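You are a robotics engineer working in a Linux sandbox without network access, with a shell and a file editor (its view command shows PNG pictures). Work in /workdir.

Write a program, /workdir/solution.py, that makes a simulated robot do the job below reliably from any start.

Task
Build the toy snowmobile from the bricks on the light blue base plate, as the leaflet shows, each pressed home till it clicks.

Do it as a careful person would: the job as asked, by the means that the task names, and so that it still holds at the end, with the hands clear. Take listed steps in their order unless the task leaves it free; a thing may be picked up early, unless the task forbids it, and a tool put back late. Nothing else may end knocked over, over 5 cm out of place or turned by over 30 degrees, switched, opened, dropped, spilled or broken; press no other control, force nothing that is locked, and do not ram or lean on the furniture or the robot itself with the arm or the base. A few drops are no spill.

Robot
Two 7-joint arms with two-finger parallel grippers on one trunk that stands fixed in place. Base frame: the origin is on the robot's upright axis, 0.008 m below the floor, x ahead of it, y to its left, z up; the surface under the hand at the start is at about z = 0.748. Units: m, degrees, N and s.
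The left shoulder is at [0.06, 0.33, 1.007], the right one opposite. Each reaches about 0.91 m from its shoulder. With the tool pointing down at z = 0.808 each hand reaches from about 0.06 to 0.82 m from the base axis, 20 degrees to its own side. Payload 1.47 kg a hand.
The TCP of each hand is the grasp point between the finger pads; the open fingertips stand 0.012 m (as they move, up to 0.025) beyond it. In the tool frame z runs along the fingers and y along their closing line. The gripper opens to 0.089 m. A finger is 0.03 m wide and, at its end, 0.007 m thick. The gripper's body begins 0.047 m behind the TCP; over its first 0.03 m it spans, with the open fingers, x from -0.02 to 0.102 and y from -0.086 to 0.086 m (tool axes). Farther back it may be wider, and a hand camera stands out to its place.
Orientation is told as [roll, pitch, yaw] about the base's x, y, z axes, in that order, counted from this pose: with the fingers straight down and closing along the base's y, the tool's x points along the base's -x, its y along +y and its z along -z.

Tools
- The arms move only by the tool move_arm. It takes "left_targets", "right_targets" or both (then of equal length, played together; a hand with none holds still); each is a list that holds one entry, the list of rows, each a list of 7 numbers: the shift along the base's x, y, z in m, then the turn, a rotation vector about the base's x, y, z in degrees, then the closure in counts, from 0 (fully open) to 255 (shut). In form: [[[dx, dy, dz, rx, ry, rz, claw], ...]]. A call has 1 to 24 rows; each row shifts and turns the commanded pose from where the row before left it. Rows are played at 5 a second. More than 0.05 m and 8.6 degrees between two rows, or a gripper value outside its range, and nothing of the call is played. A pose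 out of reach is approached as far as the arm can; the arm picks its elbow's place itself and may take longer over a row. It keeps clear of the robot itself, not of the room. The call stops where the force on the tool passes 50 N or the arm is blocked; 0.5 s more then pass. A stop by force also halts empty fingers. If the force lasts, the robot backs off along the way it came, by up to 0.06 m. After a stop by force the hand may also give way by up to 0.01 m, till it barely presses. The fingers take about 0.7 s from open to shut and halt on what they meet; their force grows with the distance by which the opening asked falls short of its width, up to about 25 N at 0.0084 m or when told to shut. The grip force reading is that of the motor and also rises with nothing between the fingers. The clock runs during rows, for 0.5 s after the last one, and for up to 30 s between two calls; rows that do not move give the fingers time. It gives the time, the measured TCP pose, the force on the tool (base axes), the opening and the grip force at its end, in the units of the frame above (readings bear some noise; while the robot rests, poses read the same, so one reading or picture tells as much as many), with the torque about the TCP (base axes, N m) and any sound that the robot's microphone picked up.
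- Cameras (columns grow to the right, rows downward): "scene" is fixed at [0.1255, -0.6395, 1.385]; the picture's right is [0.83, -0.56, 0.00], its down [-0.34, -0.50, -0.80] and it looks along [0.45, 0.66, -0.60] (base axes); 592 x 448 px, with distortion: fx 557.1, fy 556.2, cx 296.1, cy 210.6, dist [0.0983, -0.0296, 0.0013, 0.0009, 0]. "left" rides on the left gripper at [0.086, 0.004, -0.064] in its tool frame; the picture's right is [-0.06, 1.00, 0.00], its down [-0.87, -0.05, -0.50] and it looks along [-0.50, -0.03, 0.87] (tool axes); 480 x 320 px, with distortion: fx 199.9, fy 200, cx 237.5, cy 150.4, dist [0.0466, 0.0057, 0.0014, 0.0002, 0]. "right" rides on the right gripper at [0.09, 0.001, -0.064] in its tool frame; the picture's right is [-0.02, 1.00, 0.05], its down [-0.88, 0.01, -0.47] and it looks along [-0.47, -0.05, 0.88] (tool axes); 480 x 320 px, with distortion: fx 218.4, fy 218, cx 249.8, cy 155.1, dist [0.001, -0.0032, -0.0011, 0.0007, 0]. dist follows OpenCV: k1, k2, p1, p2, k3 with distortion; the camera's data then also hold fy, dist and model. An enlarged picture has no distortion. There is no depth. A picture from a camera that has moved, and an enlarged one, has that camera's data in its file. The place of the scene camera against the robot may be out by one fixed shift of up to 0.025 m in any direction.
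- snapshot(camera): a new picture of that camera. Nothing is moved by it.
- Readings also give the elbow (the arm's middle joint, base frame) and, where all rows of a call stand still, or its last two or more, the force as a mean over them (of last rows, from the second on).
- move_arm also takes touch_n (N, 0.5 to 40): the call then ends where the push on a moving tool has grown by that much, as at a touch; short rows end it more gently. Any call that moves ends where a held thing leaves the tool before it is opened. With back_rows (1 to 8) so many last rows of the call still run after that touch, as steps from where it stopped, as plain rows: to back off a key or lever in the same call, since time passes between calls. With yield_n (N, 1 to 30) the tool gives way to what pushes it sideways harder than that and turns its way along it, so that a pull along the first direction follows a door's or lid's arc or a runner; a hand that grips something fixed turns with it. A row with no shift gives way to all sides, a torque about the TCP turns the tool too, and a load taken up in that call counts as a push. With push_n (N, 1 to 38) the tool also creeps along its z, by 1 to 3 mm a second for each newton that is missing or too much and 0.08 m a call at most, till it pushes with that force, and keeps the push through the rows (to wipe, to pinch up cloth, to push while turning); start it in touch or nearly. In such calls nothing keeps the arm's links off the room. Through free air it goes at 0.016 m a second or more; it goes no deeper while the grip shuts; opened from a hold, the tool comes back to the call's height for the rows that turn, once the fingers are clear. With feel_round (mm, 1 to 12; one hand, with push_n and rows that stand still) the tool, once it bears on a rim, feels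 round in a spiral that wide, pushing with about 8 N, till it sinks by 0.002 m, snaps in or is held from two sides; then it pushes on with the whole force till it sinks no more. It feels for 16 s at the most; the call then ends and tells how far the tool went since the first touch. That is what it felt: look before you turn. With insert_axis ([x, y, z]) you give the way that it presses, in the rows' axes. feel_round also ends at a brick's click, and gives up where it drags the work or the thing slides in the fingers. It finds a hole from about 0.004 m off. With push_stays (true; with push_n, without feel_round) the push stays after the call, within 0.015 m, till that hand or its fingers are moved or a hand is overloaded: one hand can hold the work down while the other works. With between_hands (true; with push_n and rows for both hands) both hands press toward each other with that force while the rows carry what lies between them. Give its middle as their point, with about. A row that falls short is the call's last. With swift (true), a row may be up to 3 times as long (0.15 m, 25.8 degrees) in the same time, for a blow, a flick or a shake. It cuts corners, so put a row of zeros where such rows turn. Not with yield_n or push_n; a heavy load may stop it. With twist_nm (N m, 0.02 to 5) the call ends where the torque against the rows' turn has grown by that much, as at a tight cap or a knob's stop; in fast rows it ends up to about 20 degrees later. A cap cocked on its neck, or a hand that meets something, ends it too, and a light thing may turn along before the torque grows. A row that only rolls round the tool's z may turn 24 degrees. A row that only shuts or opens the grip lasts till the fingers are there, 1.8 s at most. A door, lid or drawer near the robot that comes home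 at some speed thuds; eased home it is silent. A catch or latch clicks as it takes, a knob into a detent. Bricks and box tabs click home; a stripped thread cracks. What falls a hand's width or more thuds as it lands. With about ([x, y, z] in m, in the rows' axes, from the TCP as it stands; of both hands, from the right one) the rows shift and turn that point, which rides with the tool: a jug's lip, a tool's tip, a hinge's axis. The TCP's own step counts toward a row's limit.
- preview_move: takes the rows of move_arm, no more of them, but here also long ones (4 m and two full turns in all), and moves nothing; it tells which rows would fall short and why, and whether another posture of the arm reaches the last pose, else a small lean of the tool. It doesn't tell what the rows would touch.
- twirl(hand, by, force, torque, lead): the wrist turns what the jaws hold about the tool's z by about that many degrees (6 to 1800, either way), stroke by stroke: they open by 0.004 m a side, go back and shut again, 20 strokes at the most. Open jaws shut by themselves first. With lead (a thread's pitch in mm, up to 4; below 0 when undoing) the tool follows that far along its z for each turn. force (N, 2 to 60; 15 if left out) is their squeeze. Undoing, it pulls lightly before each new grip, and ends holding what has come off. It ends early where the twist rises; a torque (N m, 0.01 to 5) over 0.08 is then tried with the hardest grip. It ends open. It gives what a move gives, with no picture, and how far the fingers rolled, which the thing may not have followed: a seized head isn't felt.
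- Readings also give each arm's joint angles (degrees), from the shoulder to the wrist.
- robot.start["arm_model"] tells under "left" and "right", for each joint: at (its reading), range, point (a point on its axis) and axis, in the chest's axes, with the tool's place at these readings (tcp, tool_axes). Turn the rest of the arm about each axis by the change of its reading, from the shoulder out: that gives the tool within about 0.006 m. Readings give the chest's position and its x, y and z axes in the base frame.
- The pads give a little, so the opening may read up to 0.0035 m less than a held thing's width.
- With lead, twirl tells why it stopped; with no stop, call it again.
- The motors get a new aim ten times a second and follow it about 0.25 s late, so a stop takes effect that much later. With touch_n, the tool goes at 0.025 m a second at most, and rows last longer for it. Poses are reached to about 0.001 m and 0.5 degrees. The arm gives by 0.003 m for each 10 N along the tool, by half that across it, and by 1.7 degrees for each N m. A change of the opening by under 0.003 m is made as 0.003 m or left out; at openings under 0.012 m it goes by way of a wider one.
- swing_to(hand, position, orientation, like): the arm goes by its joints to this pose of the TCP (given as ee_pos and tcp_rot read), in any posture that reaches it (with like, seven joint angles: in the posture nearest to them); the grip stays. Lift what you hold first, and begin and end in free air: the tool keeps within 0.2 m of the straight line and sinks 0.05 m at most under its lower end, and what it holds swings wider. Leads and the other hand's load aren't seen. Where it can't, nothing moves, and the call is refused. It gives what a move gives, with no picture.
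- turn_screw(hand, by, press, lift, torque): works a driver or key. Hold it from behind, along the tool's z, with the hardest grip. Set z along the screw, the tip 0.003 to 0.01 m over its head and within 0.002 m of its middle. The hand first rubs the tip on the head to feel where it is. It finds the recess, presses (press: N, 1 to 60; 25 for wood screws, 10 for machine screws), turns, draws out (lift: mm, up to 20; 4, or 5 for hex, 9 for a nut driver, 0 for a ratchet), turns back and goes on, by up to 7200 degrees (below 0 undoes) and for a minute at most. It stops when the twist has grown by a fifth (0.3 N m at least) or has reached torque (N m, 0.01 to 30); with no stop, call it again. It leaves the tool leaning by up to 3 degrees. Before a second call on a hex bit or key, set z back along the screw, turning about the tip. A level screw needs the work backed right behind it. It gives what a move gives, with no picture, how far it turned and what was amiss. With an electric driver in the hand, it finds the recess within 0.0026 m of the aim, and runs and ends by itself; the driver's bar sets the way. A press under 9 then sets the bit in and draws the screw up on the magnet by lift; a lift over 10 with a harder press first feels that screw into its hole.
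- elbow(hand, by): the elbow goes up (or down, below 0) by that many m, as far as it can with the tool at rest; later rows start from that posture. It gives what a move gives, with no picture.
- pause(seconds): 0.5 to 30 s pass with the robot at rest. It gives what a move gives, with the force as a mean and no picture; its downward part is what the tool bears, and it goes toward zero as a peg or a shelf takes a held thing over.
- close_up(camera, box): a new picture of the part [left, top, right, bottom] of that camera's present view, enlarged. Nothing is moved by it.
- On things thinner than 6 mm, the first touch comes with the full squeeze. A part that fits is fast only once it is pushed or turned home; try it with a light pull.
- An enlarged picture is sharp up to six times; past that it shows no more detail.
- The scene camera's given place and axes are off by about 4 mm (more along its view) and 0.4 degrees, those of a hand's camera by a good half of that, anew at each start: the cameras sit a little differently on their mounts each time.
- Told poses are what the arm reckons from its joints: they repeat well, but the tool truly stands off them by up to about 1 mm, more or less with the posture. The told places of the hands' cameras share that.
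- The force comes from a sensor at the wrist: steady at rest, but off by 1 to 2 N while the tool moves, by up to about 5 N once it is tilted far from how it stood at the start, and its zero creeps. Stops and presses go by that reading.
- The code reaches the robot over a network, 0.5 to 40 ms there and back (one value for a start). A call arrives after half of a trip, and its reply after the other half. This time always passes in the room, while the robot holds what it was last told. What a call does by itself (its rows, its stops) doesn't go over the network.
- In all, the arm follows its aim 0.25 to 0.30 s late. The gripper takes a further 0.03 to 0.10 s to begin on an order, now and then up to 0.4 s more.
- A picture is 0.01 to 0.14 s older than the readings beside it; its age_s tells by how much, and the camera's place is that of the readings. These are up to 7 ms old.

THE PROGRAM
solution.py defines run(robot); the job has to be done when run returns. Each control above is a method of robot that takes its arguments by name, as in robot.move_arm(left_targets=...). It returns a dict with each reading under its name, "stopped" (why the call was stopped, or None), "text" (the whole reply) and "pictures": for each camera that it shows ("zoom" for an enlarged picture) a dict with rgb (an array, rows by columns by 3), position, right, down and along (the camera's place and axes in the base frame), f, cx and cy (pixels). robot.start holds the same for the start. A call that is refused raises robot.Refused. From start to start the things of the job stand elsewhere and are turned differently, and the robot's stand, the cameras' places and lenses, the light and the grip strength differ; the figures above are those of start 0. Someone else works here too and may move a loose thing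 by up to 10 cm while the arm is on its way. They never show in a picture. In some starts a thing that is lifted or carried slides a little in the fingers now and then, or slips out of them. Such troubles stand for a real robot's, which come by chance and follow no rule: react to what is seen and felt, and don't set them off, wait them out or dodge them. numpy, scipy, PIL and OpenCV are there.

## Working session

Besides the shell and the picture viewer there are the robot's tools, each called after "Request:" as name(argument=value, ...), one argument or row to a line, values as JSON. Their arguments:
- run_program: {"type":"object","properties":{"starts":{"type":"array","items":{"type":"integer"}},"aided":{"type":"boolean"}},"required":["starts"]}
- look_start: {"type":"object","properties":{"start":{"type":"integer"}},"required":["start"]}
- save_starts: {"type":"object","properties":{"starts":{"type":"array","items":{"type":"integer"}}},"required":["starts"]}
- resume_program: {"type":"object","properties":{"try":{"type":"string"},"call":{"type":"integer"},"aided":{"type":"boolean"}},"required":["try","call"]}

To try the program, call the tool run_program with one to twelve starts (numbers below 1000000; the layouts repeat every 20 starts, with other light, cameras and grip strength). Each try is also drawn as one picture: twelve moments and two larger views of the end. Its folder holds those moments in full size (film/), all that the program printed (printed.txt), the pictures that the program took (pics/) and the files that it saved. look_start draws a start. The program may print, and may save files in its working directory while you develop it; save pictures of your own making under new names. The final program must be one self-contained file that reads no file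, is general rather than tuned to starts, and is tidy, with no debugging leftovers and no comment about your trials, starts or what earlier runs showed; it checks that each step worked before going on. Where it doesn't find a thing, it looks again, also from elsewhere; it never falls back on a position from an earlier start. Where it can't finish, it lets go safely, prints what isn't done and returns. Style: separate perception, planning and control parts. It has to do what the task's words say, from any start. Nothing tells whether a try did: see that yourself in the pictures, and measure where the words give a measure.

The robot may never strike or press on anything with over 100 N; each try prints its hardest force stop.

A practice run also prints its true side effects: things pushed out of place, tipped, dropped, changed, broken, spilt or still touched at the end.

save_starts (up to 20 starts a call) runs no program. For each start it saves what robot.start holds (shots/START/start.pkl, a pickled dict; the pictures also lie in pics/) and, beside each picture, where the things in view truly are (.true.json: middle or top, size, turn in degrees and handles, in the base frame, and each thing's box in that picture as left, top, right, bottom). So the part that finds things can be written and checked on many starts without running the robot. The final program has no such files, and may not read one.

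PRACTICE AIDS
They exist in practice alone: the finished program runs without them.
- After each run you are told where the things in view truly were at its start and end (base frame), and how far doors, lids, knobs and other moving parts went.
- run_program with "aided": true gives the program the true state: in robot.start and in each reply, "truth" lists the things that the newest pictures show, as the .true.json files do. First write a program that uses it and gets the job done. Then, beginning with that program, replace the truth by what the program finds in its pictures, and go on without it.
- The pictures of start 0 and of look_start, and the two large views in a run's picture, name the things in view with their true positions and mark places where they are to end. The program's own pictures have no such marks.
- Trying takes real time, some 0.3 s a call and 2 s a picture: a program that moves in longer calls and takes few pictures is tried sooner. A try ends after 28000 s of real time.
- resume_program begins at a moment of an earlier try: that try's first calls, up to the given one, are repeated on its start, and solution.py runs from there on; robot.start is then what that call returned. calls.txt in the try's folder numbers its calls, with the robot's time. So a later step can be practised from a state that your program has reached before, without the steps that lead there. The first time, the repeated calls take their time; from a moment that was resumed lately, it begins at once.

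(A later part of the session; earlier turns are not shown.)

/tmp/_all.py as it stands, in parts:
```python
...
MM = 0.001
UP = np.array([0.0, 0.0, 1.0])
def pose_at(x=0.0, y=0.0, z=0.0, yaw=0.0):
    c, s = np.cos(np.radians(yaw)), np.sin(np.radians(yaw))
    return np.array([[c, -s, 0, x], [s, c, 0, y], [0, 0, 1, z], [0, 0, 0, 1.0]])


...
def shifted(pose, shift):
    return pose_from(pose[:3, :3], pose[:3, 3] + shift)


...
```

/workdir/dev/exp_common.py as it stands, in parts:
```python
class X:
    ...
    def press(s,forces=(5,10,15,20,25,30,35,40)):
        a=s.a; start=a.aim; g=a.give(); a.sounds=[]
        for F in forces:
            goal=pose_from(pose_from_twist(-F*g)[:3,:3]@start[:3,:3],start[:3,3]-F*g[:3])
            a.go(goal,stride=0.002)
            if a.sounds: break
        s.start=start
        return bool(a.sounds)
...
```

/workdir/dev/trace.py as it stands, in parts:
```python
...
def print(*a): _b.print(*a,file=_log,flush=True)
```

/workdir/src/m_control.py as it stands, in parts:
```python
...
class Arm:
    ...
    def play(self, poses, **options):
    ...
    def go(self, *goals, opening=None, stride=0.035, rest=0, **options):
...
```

```bash
cd /workdir && cat src/b_fit.py
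```

```text
# ---------------------------------------------------------------------------------------------------------------
# Perception: pictures, and fitting known shapes to their edges
# ---------------------------------------------------------------------------------------------------------------

@dataclass
class View:
    """An undistorted picture, its camera's pose (x right, y down, z along) and the bodies that block it."""
    rgb: np.ndarray
    camera: np.ndarray
    focal: float
    centre: np.ndarray
    blockers: list = field(default_factory=list)
    known: object = True

    @property
    def eye(self):
        return self.camera[:3, 3]

    @cached_property
    def tones(self):
        """The picture with its dark tones spread out, so that edges on black bricks count too."""
        return cv2.GaussianBlur(np.log(self.rgb.astype(np.float32) + 40), (0, 0), 0.7)

    def project(self, points):
        local = (points - self.eye) @ self.camera[:3, :3]
        return self.focal * local[..., :2] / np.maximum(local[..., 2:], 1e-3) + self.centre

    def rays(self, pixels):
        flat = (np.asarray(pixels, float) - self.centre) / self.focal
        return np.concatenate([flat, np.ones_like(flat[..., :1])], axis=-1) @ self.camera[:3, :3].T

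    def on_level(self, pixels, z):
        rays = self.rays(pixels)
        return self.eye + rays * (z - self.eye[2]) / np.minimum(rays[..., 2:], -1e-3)

    def frames(self, pixels, border=0.0):
        rows, columns = self.rgb.shape[:2]
        return ((pixels >= border) & (pixels <= np.array([columns, rows]) - 1 - border)).all(axis=-1)

    def shows(self, points, border=2.0):
        seen = self.frames(self.project(points), border)
        for solid in self.blockers:
            seen[seen] = ~solid.hides(points[seen], self.eye)
        return seen

    def pixels_per_metre(self, point):
        return self.focal / max((point - self.eye) @ self.camera[:3, 2], 0.02)

    def from_above(self, middle, half, grain):
        """A square round a point as a camera at the same place, looking straight down, would show it."""
        count = 2 * int(half / grain) + 1
        offset = (middle - self.eye)[:2] / grain * (1, -1)
        plan = View(self.rgb, pose_from(np.diag([1.0, -1, -1]), self.eye), (self.eye[2] - middle[2]) / grain,
                    count // 2 - offset, self.blockers)
        pixels = self.project(plan.on_level(np.dstack(np.meshgrid(np.arange(count), np.arange(count))), middle[2]))
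        blur = max(0.3, 0.4 * grain * self.pixels_per_metre(middle))
        plan.rgb = sample(cv2.GaussianBlur(self.rgb, (0, 0), blur), pixels)
        plan.known = self.frames(pixels, 2)
        return plan

    @cached_property
    def grain_field(self):
        """For each pixel the clearness of its edge times the cosine and sine of twice the edge's direction."""
        dx, dy = (cv2.Sobel(self.tones, cv2.CV_32F, i, 1 - i) / 8 for i in (1, 0))
        xx, yy, xy = (dx * dx).sum(axis=2), (dy * dy).sum(axis=2), (dx * dy).sum(axis=2)
        scale = self.known / (xx + yy + 0.05 ** 2)
        return cv2.GaussianBlur(np.dstack([(xx - yy) * scale, 2 * xy * scale]).astype(np.float32), (0, 0), 0.6)


def sample(image, pixels):
    """The image's values at an array of pixel positions of any shape."""
    flat = np.asarray(pixels, np.float32).reshape(-1, 2)
    padded = np.concatenate([flat, np.zeros((1024 - len(flat) % 1024, 2), np.float32)]).reshape(-1, 1024, 2)
    values = cv2.remap(image, padded, None, cv2.INTER_LINEAR, borderMode=cv2.BORDER_REPLICATE)
    return values.reshape(-1, *image.shape[2:])[:len(flat)].reshape(*np.shape(pixels)[:-1], *image.shape[2:])


@dataclass
class Edges:
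    """Points on a shape's edges, each with its direction, the normals of its two faces and its edge's number."""
    points: np.ndarray
    tangents: np.ndarray
    faces: np.ndarray
    number: np.ndarray
    on_stud: np.ndarray

    def __getitem__(self, chosen):
        return Edges(*(column[chosen] for column in vars(self).values()))

    def __len__(self):
        return len(self.points)

    def placed(self, pose):
        turn = pose[:3, :3].T
        return Edges(carry(pose, self.points), self.tangents @ turn, self.faces @ turn, self.number, self.on_stud)

    @staticmethod
    def of(points, tangents, faces, on_stud=False):
        count = len(points)
        return Edges(points, np.broadcast_to(tangents, (count, 3)), np.broadcast_to(faces, (count, 2, 3)),
                     np.zeros(count, int), np.full(count, on_stud))

    @staticmethod
    def line(start, end, faces, spacing):
        count = max(2, round(np.linalg.norm(end - start) / spacing))
        return Edges.of(start + np.outer((np.arange(count) + 0.5) / count, end - start), unit(end - start), faces)

    @staticmethod
    def ring(middle, radius, spacing):
        count = 4 * max(2, round(np.pi * radius / spacing / 2))
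        angles = np.arange(count) * 2 * np.pi / count
        outward = np.c_[np.cos(angles), np.sin(angles), np.zeros(count)]
        return Edges.of(middle + radius * outward, np.cross(UP, outward), np.array([UP, UP]), on_stud=True)

    @staticmethod
    def join(groups):
        joined = Edges(*(np.concatenate(columns) for columns in zip(*(vars(group).values() for group in groups))))
        firsts = np.cumsum([0] + [group.number.max(initial=0) + 1 for group in groups[:-1]])
        joined.number = joined.number + np.repeat(firsts, [len(group) for group in groups])
        return joined


@lru_cache(maxsize=None)
def edges_of(kind, spacing):
    normals, corners, count = kind.solid.normals, kind.solid.corners, len(kind.profile)
    groups = []
    for i in range(count):
        after = (i + 1) % count
        groups += [Edges.line(corners[i], corners[after], normals[[i, count]], spacing),
                   Edges.line(corners[count + i], corners[count + after], normals[[i, count + 1]], spacing),
                   Edges.line(corners[after], corners[count + after], normals[[i, after]], spacing)]
    groups += [Edges.ring(stud, radius, 1.3 * spacing) for stud in kind.studs for radius in (STUD_RADIUS, STUD_BORE)]
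    return Edges.join(groups)


class Shape:
    """Upright bricks that are joined to one body, each as its kind and its pose in the body's frame."""

    def __init__(self, parts, spacing=1.5 * MM):
        self.solids = [kind.solid.placed(pose) for kind, pose in parts]
        studs = np.vstack([carry(pose, kind.studs) for kind, pose in parts])
        self.studs = studs[self.bare(studs)]
        edges = Edges.join([edges_of(kind, spacing).placed(pose) for kind, pose in parts])
        self.edges = edges[self.bare(edges.points)]

    def bare(self, points):
        return np.all([solid.gap(points) > -0.1 * MM for solid in self.solids], axis=0)

    def hidden_by_studs(self, points, eye):
        sight = eye - points
        rise = np.where(np.abs(sight[:, 2:]) < 1e-6, 1e-6, sight[:, 2:])
        top = (self.studs[:, 2] - 0.1 * MM - points[:, 2:]) / rise
        foot = top - STUD_HEIGHT / rise
        first, last = np.minimum(top, foot).clip(0), np.maximum(top, foot)
        dx, dy = self.studs[:, 0] - points[:, :1], self.studs[:, 1] - points[:, 1:2]
        run = np.maximum((sight[:, :2] ** 2).sum(axis=1, keepdims=True), 1e-12)
        nearest = np.clip((dx * sight[:, :1] + dy * sight[:, 1:2]) / run, first, last)
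        miss = np.hypot(dx - nearest * sight[:, :1], dy - nearest * sight[:, 1:2])
        return ((last > first) & (miss < STUD_RADIUS + 0.3 * MM)).any(axis=1)

    def facing(self, eye):
        """The edges that the shape itself does not hide from an eye given in its own frame."""
        edges = self.edges
        edges = edges[(np.einsum("nfk,nk->nf", edges.faces, unit(eye - edges.points)) > 0.08).any(axis=1)]
        for solid in self.solids:
            edges = edges[~solid.hides(edges.points, eye, grown=-0.05 * MM)]
        return edges[~self.hidden_by_studs(edges.points, eye)]

    def seen(self, view, pose):
        edges = self.facing(carry(inverse(pose), view.eye))
        return edges[view.shows(carry(pose, edges.points))]


@lru_cache(maxsize=None)
def shape_of(kind, spacing=1.5 * MM):
    return Shape([(kind, np.eye(4))], spacing)


def trace(view, edges, pose):
    """Where edge points fall in a picture, and the direction across the edge there."""
    pixels = view.project(carry(pose, edges.points))
    along = unit(view.project(carry(pose, edges.points + 1e-4 * edges.tangents)) - pixels)
    return pixels, np.c_[-along[:, 1], along[:, 0]]


def find_steps(view, pixels, across, reach):
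    """Looks up to reach pixels across each edge point for a step in tone; gives its distance and its clearness."""
    steps = np.arange(-np.ceil(reach) - 2, np.ceil(reach) + 2.1, 0.5 if reach < 6 else 1.0)
    line = pixels[:, None] + steps[None, :, None] * across[:, None]
    along = np.c_[across[:, 1], -across[:, 0]][:, None]
    profile = sum(sample(view.tones, line + side * along) for side in (-1.2, 0.0, 1.2)) / 3
    slope = np.linalg.norm(profile[:, 2:] - profile[:, :-2], axis=2) / (steps[2] - steps[0])
    before, here, after, steps_here = slope[:, :-2], slope[:, 1:-1], slope[:, 2:], steps[2:-2]
    peak = (here >= before) & (here > after)
    merit = peak * np.sqrt(here) * np.exp(-0.5 * (steps_here / reach) ** 2)
    best = (np.arange(len(pixels)), merit.argmax(axis=1))
    bend = np.minimum(before[best] - 2 * here[best] + after[best], -1e-9)
    distance = steps_here[best[1]] + (steps[1] - steps[0]) * np.clip(0.5 * (before[best] - after[best]) / bend, -1, 1)
    strength = here[best] * peak[best]
    return distance, strength ** 2 / (strength ** 2 + 0.04 ** 2)


@dataclass
class Fit:
    pose: np.ndarray
    support: float
    count: int


ON_TABLE = np.array([0.05, 0.05, 1e-6, 1e-6, 1e-6, 1.0])
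FREE = np.array([0.05, 0.05, 0.05, 1.0, 1.0, 1.0])


def fit_shape(shape, views, guess, reach, leeway=ON_TABLE):
    """Moves a shape from a guess that is at most reach off till its edges lie on those in the pictures.

    leeway is the doubt in the guess: three shifts and three turns (radians), along the axes of the base frame.
    """
    pose = guess
    seen = [(view, shape.seen(view, pose)) for view in views]
    seen = [(view, edges) for view, edges in seen if len(edges) >= 10]
    if not seen:
        return Fit(guess, 0.0, 0)
    scales = [view.pixels_per_metre(pose[:3, 3]) for view, _ in seen]
    rounds = 3 + max(0, int(np.ceil(np.log(reach * max(scales) / 1.5) / np.log(1.4))))
    for done in range(rounds):
        if done == rounds - 3 and reach > MM:
            seen = [(view, shape.seen(view, pose)) for view, _ in seen]
        rows, misses, weights, spans = [], [], [], []
        for (view, edges), scale in zip(seen, scales):
            span = max(1.5, reach * scale / 1.4 ** done)
            pixels, across = trace(view, edges, pose)
            distance, clearness = find_steps(view, pixels, across, span)
            points = carry(pose, edges.points)
            depth = (points - view.eye) @ view.camera[:3, 2]
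            pull = np.c_[across * view.focal, -(across * (pixels - view.centre)).sum(axis=1)] / depth[:, None]
            pull = pull @ view.camera[:3, :3].T
            rows.append(np.c_[pull, np.cross(points - pose[:3, 3], pull)])
            misses.append(distance)
            weights.append(clearness)
            spans.append(np.full(len(edges), span))
        rows, misses, weights, spans = map(np.concatenate, (rows, misses, weights, spans))
        strayed = np.r_[pose[:3, 3] - guess[:3, 3], twist_of(pose @ inverse(guess))[3:]]
        step = np.zeros(6)
        for softness in (0.8, 0.5, 0.35, 0.3):
            trust = weights / (1 + ((misses - rows @ step) / (softness * spans)) ** 2) ** 2 / spans ** 2
            step = np.linalg.solve(rows.T @ (rows * trust[:, None]) + np.diag(leeway ** -2.0),
                                   rows.T @ (trust * misses) - strayed / leeway ** 2)
        pose = pose_from(cv2.Rodrigues(step[3:])[0] @ pose[:3, :3], pose[:3, 3] + step[:3])
    support = (weights * np.exp(-0.5 * ((misses - rows @ step) / 0.8) ** 2)).sum() / max(len(weights), 1)
    return Fit(pose, float(support), len(weights))



def search_shape(shape, view, guess, reach, turns, keep=1, grain=0.7 * MM):
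    """Slides a level shape up to reach round a guess, at each of the turns; gives the best poses, best first."""
    middle = carry(guess, [0, 0, np.median(shape.edges.points[:, 2])])
    radius = np.linalg.norm(shape.edges.points, axis=1).max()
    plan = view.from_above(middle, 1.15 * radius + reach + 10 * MM, grain)
    slack, found = int(reach / grain), []
    side = len(plan.rgb) - 2 * slack
    for turn in turns:
        pose = guess @ pose_at(yaw=turn)
        edges = shape.seen(plan, pose)
        if len(edges) < 10:
            continue
        pixels, across = trace(plan, edges, pose)
        cells = np.clip(np.round(pixels).astype(int) - slack, 0, side - 1)
        template = np.zeros((side, side, 2), np.float32)
        np.add.at(template, (cells[:, 1], cells[:, 0]),
                  np.c_[across[:, 0] ** 2 - across[:, 1] ** 2, 2 * across[:, 0] * across[:, 1]] / len(edges))
        scores = cv2.matchTemplate(plan.grain_field, template, cv2.TM_CCORR)
        for _ in range(keep):
            _, score, _, (column, row) = cv2.minMaxLoc(scores)
            found.append((score, shifted(pose, np.array([column - slack, slack - row, 0]) * grain)))
            cv2.circle(scores, (column, row), int(6 * MM / grain), -1.0, -1)
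    best = []
    for score, pose in sorted(found, key=lambda pair: -pair[0]):
        if all(np.linalg.norm(pose[:2, 3] - other.pose[:2, 3]) > 5 * MM
               or abs(wrap(yaw_of(pose) - yaw_of(other.pose))) > 20 for other in best):
            best.append(Fit(pose, score, 0))
    return best[:keep]
```

```bash
cd /workdir && cat src/m_control.py dev/mk.sh dev/trace.py dev/exp_common.py dev/pr.sh dev/v.py
```

```text
# ---------------------------------------------------------------------------------------------------------------
# Control: one arm with its gripper and its camera
# ---------------------------------------------------------------------------------------------------------------

class Arm:
    """Keeps the commanded pose (aim) and the newest readings of one arm."""

    def __init__(self, robot, side):
        self.robot, self.side, self.reading = robot, side, robot.start
        self.sense = 1 if side == "left" else -1
        self.shoulder = np.add(robot.start["chest position"], robot.start["arm_model"][side]["point"][0])
        self.aim = self.pose
        self.claw = 0
        self.sounds = []
        self.lens = robot.start["pictures"][side]
        self.mount = inverse(self.pose) @ camera_pose(self.lens)
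        self.correction = np.eye(4)

    @property
    def pose(self):
        turn = Rotation.from_euler("xyz", self.reading[f"{self.side}_tcp_rot"], degrees=True)
        return pose_from(turn.as_matrix(), self.reading[f"{self.side}_ee_pos"])

    @property
    def force(self):
        return np.array(self.reading[f"{self.side}_contact_force"])

    @property
    def opening(self):
        return self.reading[f"{self.side}_grip_width"]

    def winding(self, pose):
        """The hand's yaw, counted so that the wrist gets from one to another without passing its stop."""
        heading = np.degrees(np.arctan2(*(pose[:3, 3] - self.shoulder)[1::-1])) + 175 * self.sense
        return heading + wrap(yaw_of(pose) - heading)

    def way_to(self, start, goal, stride):
        first, last = self.winding(start), self.winding(goal)
        leans = [twist_of(pose_at(yaw=-yaw) @ pose)[3:] for yaw, pose in ((first, start), (last, goal))]
        turn = abs(last - first) + np.degrees(np.linalg.norm(leans[1] - leans[0]))
        shift = goal[:3, 3] - start[:3, 3]
        count = int(max(np.linalg.norm(shift) / stride, turn / 8)) + 1
        return [pose_at(*(start[:3, 3] + part * shift), first + part * (last - first))
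                @ pose_from_twist(np.r_[0, 0, 0, leans[0] + part * (leans[1] - leans[0])])
                for part in np.arange(1, count + 1) / count]

    def play(self, poses, **options):
        rows = []
        for before, after in zip([self.aim, *poses], poses):
            turn = np.degrees(twist_of(after @ inverse(before))[3:])
            rows.append([*map(float, after[:3, 3] - before[:3, 3]), *map(float, turn), self.claw])
        self.reading = self.robot.move_arm(**{f"{self.side}_targets": [rows]}, **options)
        if self.reading.get("heard"):
            self.sounds.append(self.reading["heard"])
        if "now the measured one" in (self.reading["stopped"] or ""):
            self.aim = self.pose
        elif self.reading["stopped"]:
            here = self.pose[:3, 3]
            nearest = min([self.aim, *poses], key=lambda pose: np.linalg.norm(pose[:3, 3] - here))
            line = unit(poses[-1][:3, 3] - self.aim[:3, 3])
            self.aim = shifted(nearest, line * (line @ (here - nearest[:3, 3])))
        else:
            self.aim = poses[-1]
        return not self.reading["stopped"]

    def go(self, *goals, opening=None, stride=0.035, rest=0, **options):
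        if opening is not None:
            self.claw = int(np.clip(round(255 * (1 - opening / WIDEST)), 0, 255))
        poses = []
        for start, goal in zip([self.aim, *goals], goals):
            poses += self.way_to(start, goal, stride)
        poses += poses[-1:] * rest
        return all(self.play(poses[i:i + 24], **options) for i in range(0, len(poses), 24))

    def give(self):
        """The shift and turn by which the hand yields to one newton from below, in its present posture."""
        model, link, joints = self.robot.start["arm_model"][self.side], np.eye(4), []
        for axis, point, start, now in zip(model["axis"], model["point"], model["at"], self.reading[f"{self.side}_joint angles"]):
            joints.append((link[:3, :3] @ axis, carry(link, point)))
            turn = pose_from_twist(np.r_[point, np.radians(now - start) * np.array(axis)])
            link = link @ turn @ pose_at(*-np.array(point))
        tool = carry(link, model["tcp"])
        jacobian = np.array([np.r_[np.cross(axis, tool - point), axis] for axis, point in joints]).T
        return jacobian @ (jacobian[2] / JOINT_STIFFNESS) + np.r_[UP * WRIST_GIVE, 0, 0, 0]

    def grip(self, opening):
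        self.go(self.aim, opening=opening)

    def picture(self, box):
        shot = self.robot.close_up(camera=self.side, box=[int(round(value)) for value in box])["pictures"]["zoom"]
        hand = camera_pose(shot) @ inverse(self.mount)
        view = View(np.ascontiguousarray(shot["rgb"]), hand @ self.correction @ self.mount, shot["f"],
                    np.array([shot["cx"], shot["cy"]]), [solid.placed(hand) for solid in finger_solids(self.opening)])
        view.hand = hand
        return view

    def look_at(self, points, margin=8 * MM):
        rows, columns = self.lens["rgb"].shape[:2]
        wide = View(self.lens["rgb"], self.pose @ self.correction @ self.mount, self.lens["f"],
                    np.array([self.lens["cx"], self.lens["cy"]]))
        pixels = wide.project(points)
        size = np.array([columns, rows], float)
        extent = np.ptp(pixels, axis=0) + 2 * margin * wide.pixels_per_metre(points.mean(axis=0))
        half = size / 2 * np.clip((extent / size).max(), 1 / 6, 1)
        middle = np.clip((pixels.min(axis=0) + pixels.max(axis=0)) / 2, half, size - half)
        return self.picture([*(middle - half), *(middle + half)])


def camera_pose(shot):
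    left, _, right = np.linalg.svd(np.c_[shot["right"], shot["down"], shot["along"]])
    return pose_from(left @ right, shot["position"])


WIDEST = 88.7 * MM


def tip_depth(opening):
    """How far the fingertips stand beyond the TCP; they swing on links as they close."""
    return np.interp(opening / MM, [0, 16, 26, 37, 47, 61, 75, 89], [24.1, 24.9, 24.8, 24.2, 23.0, 20.5, 16.9, 12.0]) * MM


def finger_solids(opening):
    tip, solids = -tip_depth(opening), []
    for half, thick, rise in ((15 * MM, 7 * MM, 0), (15 * MM, 13 * MM, 18 * MM), (20 * MM, 30 * MM, 38 * MM)):
        solids += [Solid.box([-half, opening / 2, tip + rise], [half, opening / 2 + thick, 0.05]).placed(pose_at(yaw=yaw))
                   for yaw in (0, 180)]
    return solids


JOINT_STIFFNESS = np.array([1140, 1140, 760, 760, 760, 610, 610])
WRIST_GIVE = 0.24 * MM
#!/bin/bash
# builds a development solution.py: sources + named dev files + stdin
cd /workdir; cat src/[a-y]_*.py "$@" - > solution.py; python3 -m py_compile solution.py

import time as _time
np.set_printoptions(suppress=True,linewidth=200,precision=4)
def fmt(p):
    return f"{np.round(p[:3,3]*1000,2)} {np.round(Rotation.from_matrix(p[:3,:3]).as_euler('xyz',degrees=True),2)}"
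_play=Arm.play
def _tplay(self,poses,**o):
    ok=_play(self,poses,**o); r=self.reading; k=self.side
    extra=[l[:260] for l in r['text'].split('\n') if not l.startswith(('t:','left_','right_','chest','left joints','right joints','stops so far')) and 'as much as was asked' not in l]
    d=self.pose[:3,3]-self.aim[:3,3]
    print(f"  [{self.robot._n-1}] {k[0]} {np.round(self.pose[:3,3]*1000,1)} {r[k+'_tcp_rot']} d{np.round(d*1000,1)} F{r[k+'_contact_force']} w{self.opening*1000:.1f} {o or ''} {'' if ok else 'STOP'} {extra or ''}".replace(', ',','))
    return ok
Arm.play=_tplay
def truth(r,name,k=0):
    t=[t for t in r['truth'] if t['name']==name][k]
    return pose_at(*t['centre'][:2],t['foot_top_z'][0],t['yaw'])
NAMES={BASE:'light blue base plate',SKI:'black one-by-four building plate',GREY_PLATE:'grey two-by-four building plate',TRACK:'black two-by-four brick',GREY_BRICK:'grey two-by-four brick',LONG_DECK:'red two-by-six building plate',SHORT_DECK:'red two-by-two building plate',SEAT:'black two-by-three brick',ENGINE:'red two-by-two brick',HOOD:'red two-by-three sloped brick',SCREEN:'white two-by-two sloped brick',RIDER:'green two-by-two brick',HELMET:'yellow two-by-two brick'}

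import builtins as _b
_log=open('log.txt','w')
def print(*a): _b.print(*a,file=_log,flush=True)

class X:
    def __init__(s,robot,side='right'):
        s.robot=robot; s.a=Arm(robot,side); s.base=truth(robot.start,NAMES[BASE]); s.T=s.base[2,3]; s.built=[(BASE,np.eye(4))]; s.first=True
    def see_base(s,block=()):
        a=s.a
        v=a.look_at(carry(s.base,BASE.solid.corners)); v.blockers+=list(block)
        sh=Shape(s.built)
        g=search_shape(sh,v,s.base,7*MM,range(-4,5))[0]
        f=fit_shape(sh,[v],g.pose,2*MM,np.array([.05,.05,.01,.002,.002,1])); s.base=f.pose
        print('base',fmt(f.pose),round(f.support,2)); return v
    def see_held(s):
        a=s.a; g=a.pose@s.held
        v=a.look_at(carry(g,s.kind.solid.corners))
        g=search_shape(shape_of(s.kind),v,g,6*MM,[0])[0].pose
        f=fit_shape(shape_of(s.kind),[v],g,3*MM,FREE); s.held=inverse(v.hand)@f.pose
        print('held',fmt(s.held),round(f.support,2)); return f.pose
    def pick(s,kind,k,gz):
        a=s.a; s.kind=kind; b=truth(s.robot.start,NAMES[kind],k); w=kind.size[1]; s.w=w
        print('=====',kind.name)
        yaw=(yaw_of(b)-10)%180-170 if a.side=='right' else (yaw_of(b)+10)%180-10
        g=pose_at(*b[:2,3],s.T+tip_depth(w)+gz,yaw)
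        a.go(shifted(g,UP*0.08),g,opening=w+0.018,rest=1); a.grip(0)
        s.held=pose_at(0,0,s.T-a.pose[2,3])
        a.go(shifted(g,UP*0.07)); s.see_held()
    def align(s,place,off=(0,0,0),hover=7*MM):
        a=s.a; s.place=place
        def goal(h):
            t=s.base@place.pose
            if abs(wrap(yaw_of(t)-a.sense*80))>90: t=t@pose_at(yaw=180)
            s.target=t
            return shifted(t@pose_at(off[0]*MM,off[1]*MM,0,off[2])@inverse(s.held),UP*h)
        a.go(shifted(goal(0),UP*(a.aim[2,3]-goal(0)[2,3]+0.02)),goal(0.025))
        p=s.see_held(); s.see_base([s.kind.solid.placed(p)])
        a.go(goal(hover),stride=0.005,rest=1); s.seat=goal(0)
        s.rel()
        a.go(goal(-0.001),stride=0.001,touch_n=2); s.rel()
    def rel(s):
        print('   rel',fmt(inverse(s.target)@s.a.pose@s.held))
    def check(s):
        a=s.a
        s.see_base([s.kind.solid.placed(s.base@s.place.pose)])
        t=s.base@s.place.pose
        v=a.look_at(carry(t,s.kind.solid.corners))
        fs=[fit_shape(shape_of(s.kind),[v],search_shape(shape_of(s.kind),v,shifted(t,UP*h),5*MM,[-4,0,4])[0].pose,2*MM,FREE) for h in (0,4*MM)]
        f=max(fs,key=lambda f:f.support)
        print('CHECK',fmt(inverse(t)@f.pose),round(f.support,2))
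    def release(s):
        a=s.a
        a.grip(s.w+0.012); a.go(shifted(a.aim,UP*0.04)); s.check()

    def press(s,forces=(5,10,15,20,25,30,35,40)):
        a=s.a; start=a.aim; g=a.give(); a.sounds=[]
        for F in forces:
            goal=pose_from(pose_from_twist(-F*g)[:3,:3]@start[:3,:3],start[:3,3]-F*g[:3])
            a.go(goal,stride=0.002)
            if a.sounds: break
        s.start=start
        return bool(a.sounds)
    def relax(s):
        a=s.a; a.go(pose_from(s.start[:3,:3],a.pose[:3,3]),stride=0.005)
#!/bin/bash
cut -c1-${2:-330} $(ls -d /workdir/runs/${1}*|tail -1)/log.txt
import glob,json,os,sys
sys.path.insert(0,'/workdir/dev')
from mont import mont
_src=''.join(open(f).read() for f in sorted(glob.glob('/workdir/src/[a-y]_*.py')))
for a,b in json.loads(os.environ.get('SUB','[]')):
    assert a in _src,a
    _src=_src.replace(a,b)
open('/tmp/_all.py','w').write(_src)
exec(compile(_src,'/tmp/_all.py','exec'))
def load(f):
    c=json.load(open(f[:-4]+'.json')); rgb=cv2.imread(f)[...,::-1].copy()
    R=np.c_[c['right'],c['down'],c['along']]; u,_,vt=np.linalg.svd(R)
    if 'dist' in c:
        K=np.array([[c['f'],0,c['cx']],[0,c['fy'],c['cy']],[0,0,1]]); K2=K.copy(); K2[1,1]=c['f']
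        rgb=cv2.undistort(rgb,K,np.array(c['dist']),None,K2)
    return View(rgb,pose_from(u@vt,c['position']),c['f'],np.array([c['cx'],c['cy']]))
def draw(view,items,s=2,r=1):
    im=cv2.resize(view.rgb[...,::-1],None,fx=s,fy=s,interpolation=cv2.INTER_CUBIC)
    for k,(shape,pose) in enumerate(items):
        e=shape.seen(view,pose)
        if not len(e): continue
        for p in (view.project(carry(pose,e.points))+0.5)*s-0.5:
            cv2.circle(im,(int(round(p[0])),int(round(p[1]))),r,[(0,255,0),(255,0,255),(0,255,255)][k%3],-1)
    return im
def fmt(p):
    return f"{np.round(p[:3,3]*1000,2)} {np.round(Rotation.from_matrix(p[:3,:3]).as_euler('xyz',degrees=True),2)}"
np.set_printoptions(suppress=True,linewidth=200,precision=4)
```

```bash
cd /workdir && dev/pr.sh 008 250 | head -90; tail -40 solution.py
```

```text
===== black 2x4 brick
  [1] r [ 587.  -257.9  777.7] [-0.1,0.1,-95.7] d[ 0.   0.1 -0.8] F[0.2,0.1,-0.2] w49.9   
  [2] r [ 587.  -257.8  777.8] [-0.1,0.1,-95.9] d[ 0.   0.2 -0.7] F[0.0,-0.3,0.0] w31.7   
  [3] r [ 586.9 -257.8  849. ] [-0.1,0.1,-96.0] d[-0.1  0.2  0.5] F[0.1,0.2,-0.5] w31.7   
held [ -1.66   0.87 -33.48] [0.11 0.39 0.18] 0.73
--- off (0, 0, 6)
  [5] r [543.  -65.6 813.3] [-0.1,-0.5,-1.2] d[-0.2  0.1  0.4] F[0.0,0.1,0.3] w31.7   
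held [ -1.53   0.89 -33.64] [0.3  0.24 0.17] 0.64
base [506.21 -61.13 745.29] [ -0.    -0.02 172.64] 0.73
  [8] r [539.1 -65.5 792.7] [-0.3,0.0,-1.4] d[-0.2  0.5  0.4] F[0.0,-0.1,0.0] w31.7   
   rel [-0.42  0.43  7.38] [-0.01  0.22  6.13]
  [9] r [539.4 -65.9 788.4] [-0.3,0.0,-1.4] d[0.1 0.1 0. ] F[-0.2,-0.2,0.5] w31.7 {'touch_n': 2} STOP 
   rel [-0.07  0.07  3.08] [-0.01  0.22  6.13]
  [10] r [539.1 -66.  788.4] [-0.1,-0.2,-1.5] d[1.3 0.8 3.4] F[1.0,-0.6,4.1] w31.7   
  [11] r [539.1 -66.  788.3] [-0.2,0.0,-1.5] d[2.8 1.7 6.7] F[0.6,-0.1,9.8] w31.7   
  [12] r [539.1 -66.  788.3] [-0.1,0.1,-1.6] d[ 4.3  2.5 10.1] F[1.7,-0.3,13.4] w31.7   
  [13] r [539.  -66.1 788.2] [-0.1,0.0,-1.7] d[ 5.7  3.3 13.4] F[2.0,0.7,16.7] w31.7   
  [14] r [538.9 -66.2 788.2] [-0.2,-0.1,-1.7] d[ 7.1  4.  16.8] F[1.6,0.4,22.7] w31.7   
  [15] r [538.5 -66.3 788. ] [-0.1,-0.2,-1.8] d[ 8.2  4.8 19.9] F[0.8,0.4,27.0] w31.7   
  [16] r [538.5 -66.3 788. ] [-0.1,-0.3,-1.8] d[ 9.7  5.6 23.3] F[2.4,0.1,30.4] w31.7   
  [17] r [538.3 -66.1 786.8] [-0.4,-0.1,-1.6] d[11.1  6.7 25.5] F[4.2,1.5,32.9] w31.7   
   rel [-1.07 -0.32  1.47] [-0.11  0.12  5.93]
  [18] r [536.5 -65.3 786.7] [-0.4,0.0,-1.6] d[-1.8  0.8 -0.1] F[0.1,0.2,-0.2] w31.7   
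   rel [-3.02  0.24  1.38] [-0.11  0.22  5.93]
--- off (0, 0, 4)
  [19] r [537.8 -66.1 810.8] [-0.5,0.0,-3.6] d[-1.5 -0.1  0.5] F[-0.2,0.3,-0.4] w31.7   
held [ -1.45   0.91 -32.02] [0.45 0.56 0.13] 0.64
base [504.83 -61.04 745.54] [  0.01  -0.03 172.68] 0.71
  [22] r [536.1 -65.8 791.3] [-0.3,-0.4,-3.6] d[-1.6  0.   0.3] F[0.0,0.2,-0.1] w31.7   
   rel [-1.65 -0.07  7.34] [0.15 0.13 3.85]
  [23] r [536.3 -65.5 786.7] [-0.3,-0.4,-3.6] d[-1.4  0.3  0. ] F[0.5,0.1,0.1] w31.7 {'touch_n': 2} STOP 
   rel [-1.49  0.25  2.74] [0.15 0.13 3.85]
  [24] r [535.8 -65.5 787. ] [-0.7,-0.3,-3.7] d[-0.4  1.2  3.7] F[0.8,0.2,4.3] w31.7   
  [25] r [535.8 -65.7 786.9] [-0.4,-0.3,-3.7] d[1.1 1.9 6.9] F[0.5,-0.1,9.8] w31.7   
  [26] r [535.8 -65.7 786.8] [-0.3,-0.2,-3.8] d[ 2.7  2.7 10.2] F[1.8,0.0,13.6] w31.7   
  [27] r [535.8 -65.7 786.8] [-0.2,-0.1,-3.3] d[ 4.2  3.6 13.6] F[3.9,0.8,15.7] w31.7   
  [28] r [535.8 -65.7 786.7] [-0.4,-0.1,-3.4] d[ 5.7  4.4 16.9] F[0.1,-0.8,23.9] w31.7   
  [29] r [535.7 -65.8 786.6] [-0.4,-0.2,-3.5] d[ 7.1  5.2 20.1] F[1.4,-0.9,27.3] w31.7   
  [30] r [535.7 -65.8 786.6] [-0.3,-0.3,-3.5] d[ 8.6  6.  23.5] F[2.7,0.6,30.2] w31.7   
  [31] r [535.7 -65.7 786.4] [-0.8,-0.3,-3.5] d[10.1  7.  26.7] F[3.1,-0.1,35.6] w31.7   
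   rel [-2.1  -0.31  2.44] [-0.35  0.23  3.95]
  [32] r [533.4 -65.1 786.3] [-0.6,-0.2,-3.7] d[-2.3  0.6 -0.1] F[0.0,0.0,0.1] w31.7   
   rel [-4.52  0.11  2.34] [-0.15  0.33  3.75]
--- off (0, 0, 2.5)
  [33] r [536.3 -64.7 809.2] [-0.6,-0.3,-4.7] d[-1.4  1.2  0.2] F[-0.4,0.5,-0.1] w31.7   
held [ -1.43   0.97 -31.41] [0.9  0.71 0.27] 0.63
base [503.12 -60.38 745.37] [  0.02  -0.04 172.76] 0.71
  [36] r [533.8 -64.  789.9] [-1.1,-0.3,-5.2] d[-2.1  1.  -0.3] F[0.4,0.0,-0.1] w31.7   
   rel [-2.4   0.59  6.72] [-0.18  0.37  2.29]
  [37] r [534.2 -63.8 786. ] [-1.1,-0.3,-5.2] d[-1.7  1.2  0. ] F[-0.3,-0.1,0.1] w31.7 {'touch_n': 2} STOP 
   rel [-2.02  0.84  2.82] [-0.18  0.37  2.29]
  [38] r [533.8 -64.  786. ] [-0.9,-0.5,-5.2] d[-0.6  1.8  3.3] F[1.1,1.0,4.1] w31.7   
  [39] r [533.8 -64.  786. ] [-1.1,-0.4,-5.2] d[0.9 2.7 6.7] F[0.5,0.2,9.5] w31.7   
  [40] r [533.7 -64.  786. ] [-1.1,-0.4,-5.2] d[ 2.3  3.6 10. ] F[2.2,1.0,12.5] w31.7   
  [41] r [533.7 -64.1 785.9] [-1.0,-0.2,-5.2] d[ 3.8  4.3 13.3] F[-0.9,-0.7,19.9] w31.7   
  [42] r [533.3 -64.3 786. ] [-0.8,-0.4,-5.2] d[ 4.9  5.  16.7] F[2.3,1.3,22.3] w31.7   
  [43] r [533.3 -64.3 785.9] [-0.8,-0.4,-5.2] d[ 6.4  5.8 20. ] F[-0.9,-0.5,27.9] w31.7   
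  [44] r [533.3 -64.3 785.9] [-0.9,-0.4,-5.2] d[ 7.9  6.7 23.3] F[-0.4,-0.8,34.0] w31.7   
  [45] r [533.3 -64.2 785.8] [-1.0,-0.3,-5.2] d[ 9.4  7.7 26.6] F[-1.8,-1.6,38.4] w31.7   
   rel [-2.87  0.38  2.62] [-0.08  0.37  2.29]
  [46] r [532.6 -63.4 785.5] [-1.1,-0.2,-5.2] d[-0.7  0.8 -0.3] F[0.5,-0.3,0.6] w31.7   
   rel [-3.71  1.03  2.33] [-0.18  0.47  2.29]
--- off (0, 0, 0)
  [47] r [535.7 -63.7 808. ] [-1.0,-0.4,-7.6] d[-0.2  1.3 -0.2] F[-0.2,-0.3,-0.3] w31.7   
held [ -1.39   0.89 -30.96] [0.6  0.48 0.19] 0.65
base [501.43 -59.98 745.56] [  0.03  -0.06 172.84] 0.72
  [50] r [532.9 -63.2 789.5] [-1.1,-0.3,-7.6] d[-1.4  1.5 -0.4] F[0.0,0.2,-0.4] w31.7   
   rel [-1.62  1.03  6.59] [-0.47  0.12 -0.25]
  [51] r [533.5 -63.  785.5] [-1.1,-0.4,-7.6] d[-0.8  1.7  0. ] F[0.2,-0.2,0.4] w31.7 {'touch_n': 2} STOP 
   rel [-0.99  1.31  2.59] [-0.47  0.02 -0.25]
  [52] r [533.3 -63.1 785.5] [-1.0,-0.4,-7.6] d[0.5 2.4 3.4] F[-0.2,-0.8,5.0] w31.7   
  [53] r [533.4 -63.1 785.5] [-0.9,-0.3,-7.3] d[2.1 3.3 6.7] F[1.7,0.3,8.8] w31.7   
  [54] r [533.5 -63.  785.5] [-0.8,-0.2,-7.3] d[ 3.7  4.3 10.1] F[2.2,1.5,13.3] w31.7   
  [55] r [533.5 -63.  785.5] [-0.9,-0.2,-7.4] d[ 5.2  5.1 13.4] F[1.4,-0.3,17.8] w31.7   
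  [56] r [533.5 -63.  785.4] [-0.8,-0.1,-7.3] d[ 6.7  6.  16.7] F[-0.9,-0.6,25.9] w31.7   
  [57] r [533.4 -63.1 785.4] [-0.7,-0.2,-7.3] d[ 8.1  6.8 20. ] F[-0.2,-1.1,29.0] w31.7   
  [58] r [533.4 -63.1 785.3] [-0.7,-0.2,-7.4] d[ 9.6  7.6 23.3] F[1.3,-0.7,30.9] w31.7   
  [59] r [533.3 -63.  785.2] [-0.8,-0.3,-7.4] d[11.   8.6 26.5] F[1.7,0.3,37.1] w31.7   
   rel [-1.24  1.44  2.3 ] [-0.17  0.12 -0.05]
  [60] r [533.  -60.7 785.5] [-1.0,-0.2,-7.4] d[-0.3  2.3  0.3] F[-0.1,-0.5,2.0] w31.7   
   rel [-1.88  3.58  2.6 ] [-0.37  0.22 -0.05]
  [61] r [533.3 -61.4 784.6] [-0.8,-0.6,-7.4] d[ 0.   1.6 -0.6] F[-0.1,0.2,-0.4] w43.6   
  [62] r [532.6 -61.9 825. ] [-0.9,-0.3,-7.4] d[-0.7  1.1 -0.2] F[0.1,0.0,-0.1] w43.6   
base [500.59 -61.48 745.57] [  0.05  -0.09 172.67] 0.71
CHECK [2.84 0.37 2.24] [-0.52  0.39  0.57] 0.69
===== black 2x3 brick
  [65] r [ 419.4 -306.3  778. ] [-0.2,-0.1,-17.9] d[-0.6  1.7 -0.5] F[0.3,0.4,-0.1] w49.5   
  [66] r [ 419.3 -306.3  778.1] [-0.2,-0.1,-17.9] d[-0.7  1.7 -0.4] F[0.1,0.1,-0.1] w31.7   
  [67] r [ 419.  -306.   848.3] [-0.2,0.0,-17.9] d[-1.   2.  -0.2] F[0.0,0.2,-0.5] w31.7   
held [ -0.2    0.85 -33.8 ] [0.29 0.7  0.18] 0.63
        s.see_base([s.kind.solid.placed(s.base@s.place.pose)])
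        t=s.base@s.place.pose
        v=a.look_at(carry(t,s.kind.solid.corners))
        fs=[fit_shape(shape_of(s.kind),[v],search_shape(shape_of(s.kind),v,shifted(t,UP*h),5*MM,[-4,0,4])[0].pose,2*MM,FREE) for h in (0,4*MM)]
        f=max(fs,key=lambda f:f.support)
        print('CHECK',fmt(inverse(t)@f.pose),round(f.support,2))
    def release(s):
        a=s.a
        a.grip(s.w+0.012); a.go(shifted(a.aim,UP*0.04)); s.check()

    def press(s,forces=(5,10,15,20,25,30,35,40)):
        a=s.a; start=a.aim; g=a.give(); a.sounds=[]
        for F in forces:
            goal=pose_from(pose_from_twist(-F*g)[:3,:3]@start[:3,:3],start[:3,3]-F*g[:3])
            a.go(goal,stride=0.002)
            if a.sounds: break
        s.start=start
        return bool(a.sounds)
    def relax(s):
        a=s.a; a.go(pose_from(s.start[:3,:3],a.pose[:3,3]),stride=0.005)
def run(robot):
    x=X(robot); a=x.a
    for kind,k,gz,place,offs in ((TRACK,0,6,Place(0,TRACK,3,3,0),[(0,0,6),(0,0,4),(0,0,2.5),(0,0,0)]),(SEAT,0,6,Place(0,SEAT,2.5,3,3),[(0,3,0),(0,2.2,0),(0,1.5,0),(0,1,0),(0,0,0)]),(SHORT_DECK,0,4.4,Place(0,SHORT_DECK,8,4,0),[(0,0,0)])):
        x.pick(kind,k,gz*MM)
        for off in offs:
            print('--- off',off)
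            x.align(place,off)
            if a.opening<0.01: return
            ok=x.press(); x.rel(); x.relax(); x.rel()
            if ok: break
        x.release()
    x.pick(SKI,1,1*MM)
    x.align(Place(0,SKI,8,1.5,0))
    x.release()
    a.grip(0.004)
    t=x.base@x.place.pose@pose_at(yaw=180)
    a.go(shifted(t,UP*(0.024+0.018)))
    a.go(shifted(t,UP*(0.024+0.008)),stride=0.001,touch_n=2)
    x.press(); x.relax()
    a.go(shifted(a.aim,UP*0.04)); a.grip(0.04); x.check()
```

View /workdir/start0/pics/000_scene.png

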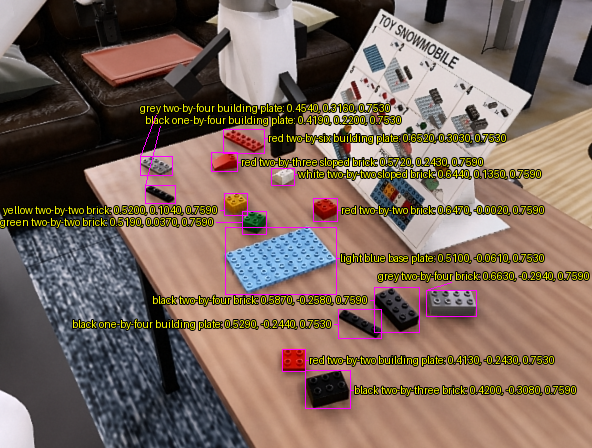

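```bash
cd /workdir && head -c 1500 runs/008_start20/calls.txt; dev/mk.sh dev/trace.py dev/exp_common.py <<'EOF'
def run(robot):
    x=X(robot); a=x.a
    p=pose_at(0.42,-0.15,0.85,-30)
    a.go(p,opening=0.004,rest=2)
    print('tiny rows')
    for i in range(3):
        a.play([shifted(a.aim,np.array([0.04,0.14,0])*MM*k) for k in range(1,25)])
    a.go(shifted(p,UP*0.03),p,rest=2)
    print('air press')
    for i in range(2):
        s=a.aim; x.press(); a.go(s,stride=0.005); a.go(shifted(p,UP*0.03),p,rest=2)
    print('table press')
    for i in range(3):
        a.go(shifted(p,-UP*0.07))
        a.go(shifted(p,-UP*0.09),stride=0.001,touch_n=2); print(a.reading['stopped'])
        s=a.aim; x.press((10,20,30,40)); print(a.reading['text']) if i==0 else 0
        a.go(s,stride=0.005); a.go(shifted(p,UP*0.03),p,rest=2)
EOF
```

```text
1 4.0 s move_arm
2 5.5 s move_arm
3 6.6 s move_arm
4 6.6 s close_up
5 10.0 s move_arm
6 10.0 s close_up
7 10.1 s close_up
8 12.0 s move_arm
9 14.1 s move_arm
10 15.1 s move_arm
11 16.0 s move_arm
12 17.0 s move_arm
13 18.0 s move_arm
14 18.9 s move_arm
15 19.9 s move_arm
16 20.9 s move_arm
17 21.8 s move_arm
18 23.6 s move_arm
19 24.6 s move_arm
20 24.6 s close_up
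21 24.6 s close_up
22 26.4 s move_arm
23 28.5 s move_arm
24 29.4 s move_arm
25 30.4 s move_arm
26 31.4 s move_arm
27 32.3 s move_arm
28 33.3 s move_arm
29 34.3 s move_arm
30 35.2 s move_arm
31 36.2 s move_arm
32 38.0 s move_arm
33 38.9 s move_arm
34 39.0 s close_up
35 39.0 s close_up
36 40.7 s move_arm
37 42.5 s move_arm
38 43.5 s move_arm
39 44.5 s move_arm
40 45.4 s move_arm
41 46.4 s move_arm
42 47.4 s move_arm
43 48.3 s move_arm
44 49.3 s move_arm
45 50.2 s move_arm
46 52.0 s move_arm
47 53.0 s move_arm
48 53.0 s close_up
49 53.1 s close_up
50 54.8 s move_arm
51 56.7 s move_arm
52 57.7 s move_arm
53 58.6 s move_arm
54 59.6 s move_arm
55 60.6 s move_arm
56 61.5 s move_arm
57 62.5 s move_arm
58 63.5 s move_arm
59 64.4 s move_arm
60 66.2 s move_arm
61 67.2 s move_arm
62 68.1 s move_arm
63 68.2 s close_up
64 68.3 s close_up
65 71.3 s move_arm
66 72.5 s move_arm
67 73.5 s move_arm
68 73.5 s close_up
69 76.1 s move_arm
70 76.1 s close_up
71 76.2 s close_up
72 77.9 s move_arm
73 78.9 s move_arm
74 79.9 s move_arm
75 80.9 s move_arm
76 81.8 s move_arm
77 82.8 s move_arm
78 83.8 s move_arm
79 84.7 s move_arm
80 85.7 s mo
```

Request:
run_program(
  starts=[20],
  aided=true,
)

```text
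start 20: the program ran to its end; ended at 77 s after 49 calls; force stops 0; side effects: none; picture: runs/009_start20/film.png
truly, at the start (base frame, m): light blue base plate middle [0.51, -0.061, 0.753], turned 173.0 degrees; black one-by-four building plate middle [0.419, 0.22, 0.753], turned 109.0 degrees; black one-by-four building plate middle [0.529, -0.244, 0.753], turned 109.0 degrees; grey two-by-four building plate middle [0.454, 0.316, 0.753], turned 106.0 degrees; black two-by-four brick middle [0.587, -0.258, 0.759], turned 84.0 degrees; grey two-by-four brick middle [0.663, -0.294, 0.759], turned -34.0 degrees; red two-by-six building plate middle [0.652, 0.303, 0.753], turned 104.0 degrees; red two-by-two building plate middle [0.413, -0.243, 0.753], turned 55.0 degrees; black two-by-three brick middle [0.42, -0.308, 0.759], turned 162.0 degrees; red two-by-two brick middle [0.647, -0.002, 0.759], turned 92.0 degrees; red two-by-three sloped brick middle [0.572, 0.243, 0.759], turned 163.0 degrees; white two-by-two sloped brick middle [0.644, 0.135, 0.759], turned 100.0 degrees; green two-by-two brick middle [0.519, 0.037, 0.759], turned 118.0 degrees; yellow two-by-two brick middle [0.52, 0.104, 0.759], turned -88.0 degrees; leaflet middle [0.834, 0.003, 0.88], turned -101.0 degrees
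truly, at the end (base frame, m): light blue base plate middle [0.51, -0.061, 0.753], turned 173.0 degrees; black one-by-four building plate middle [0.419, 0.22, 0.753], turned 109.0 degrees; black one-by-four building plate middle [0.529, -0.244, 0.753], turned 109.0 degrees; grey two-by-four building plate middle [0.454, 0.316, 0.753], turned 106.0 degrees; black two-by-four brick middle [0.587, -0.258, 0.759], turned 84.0 degrees; grey two-by-four brick middle [0.663, -0.294, 0.759], turned -34.0 degrees; red two-by-six building plate middle [0.652, 0.303, 0.753], turned 104.0 degrees; red two-by-two building plate middle [0.413, -0.243, 0.753], turned 55.0 degrees; black two-by-three brick middle [0.42, -0.308, 0.759], turned 162.0 degrees; red two-by-two brick middle [0.647, -0.002, 0.759], turned 92.0 degrees; red two-by-three sloped brick middle [0.572, 0.243, 0.759], turned 163.0 degrees; white two-by-two sloped brick middle [0.644, 0.135, 0.759], turned 100.0 degrees; green two-by-two brick middle [0.519, 0.037, 0.759], turned 118.0 degrees; yellow two-by-two brick middle [0.52, 0.104, 0.759], turned -88.0 degrees; leaflet middle [0.834, 0.003, 0.88], turned -101.0 degrees
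```

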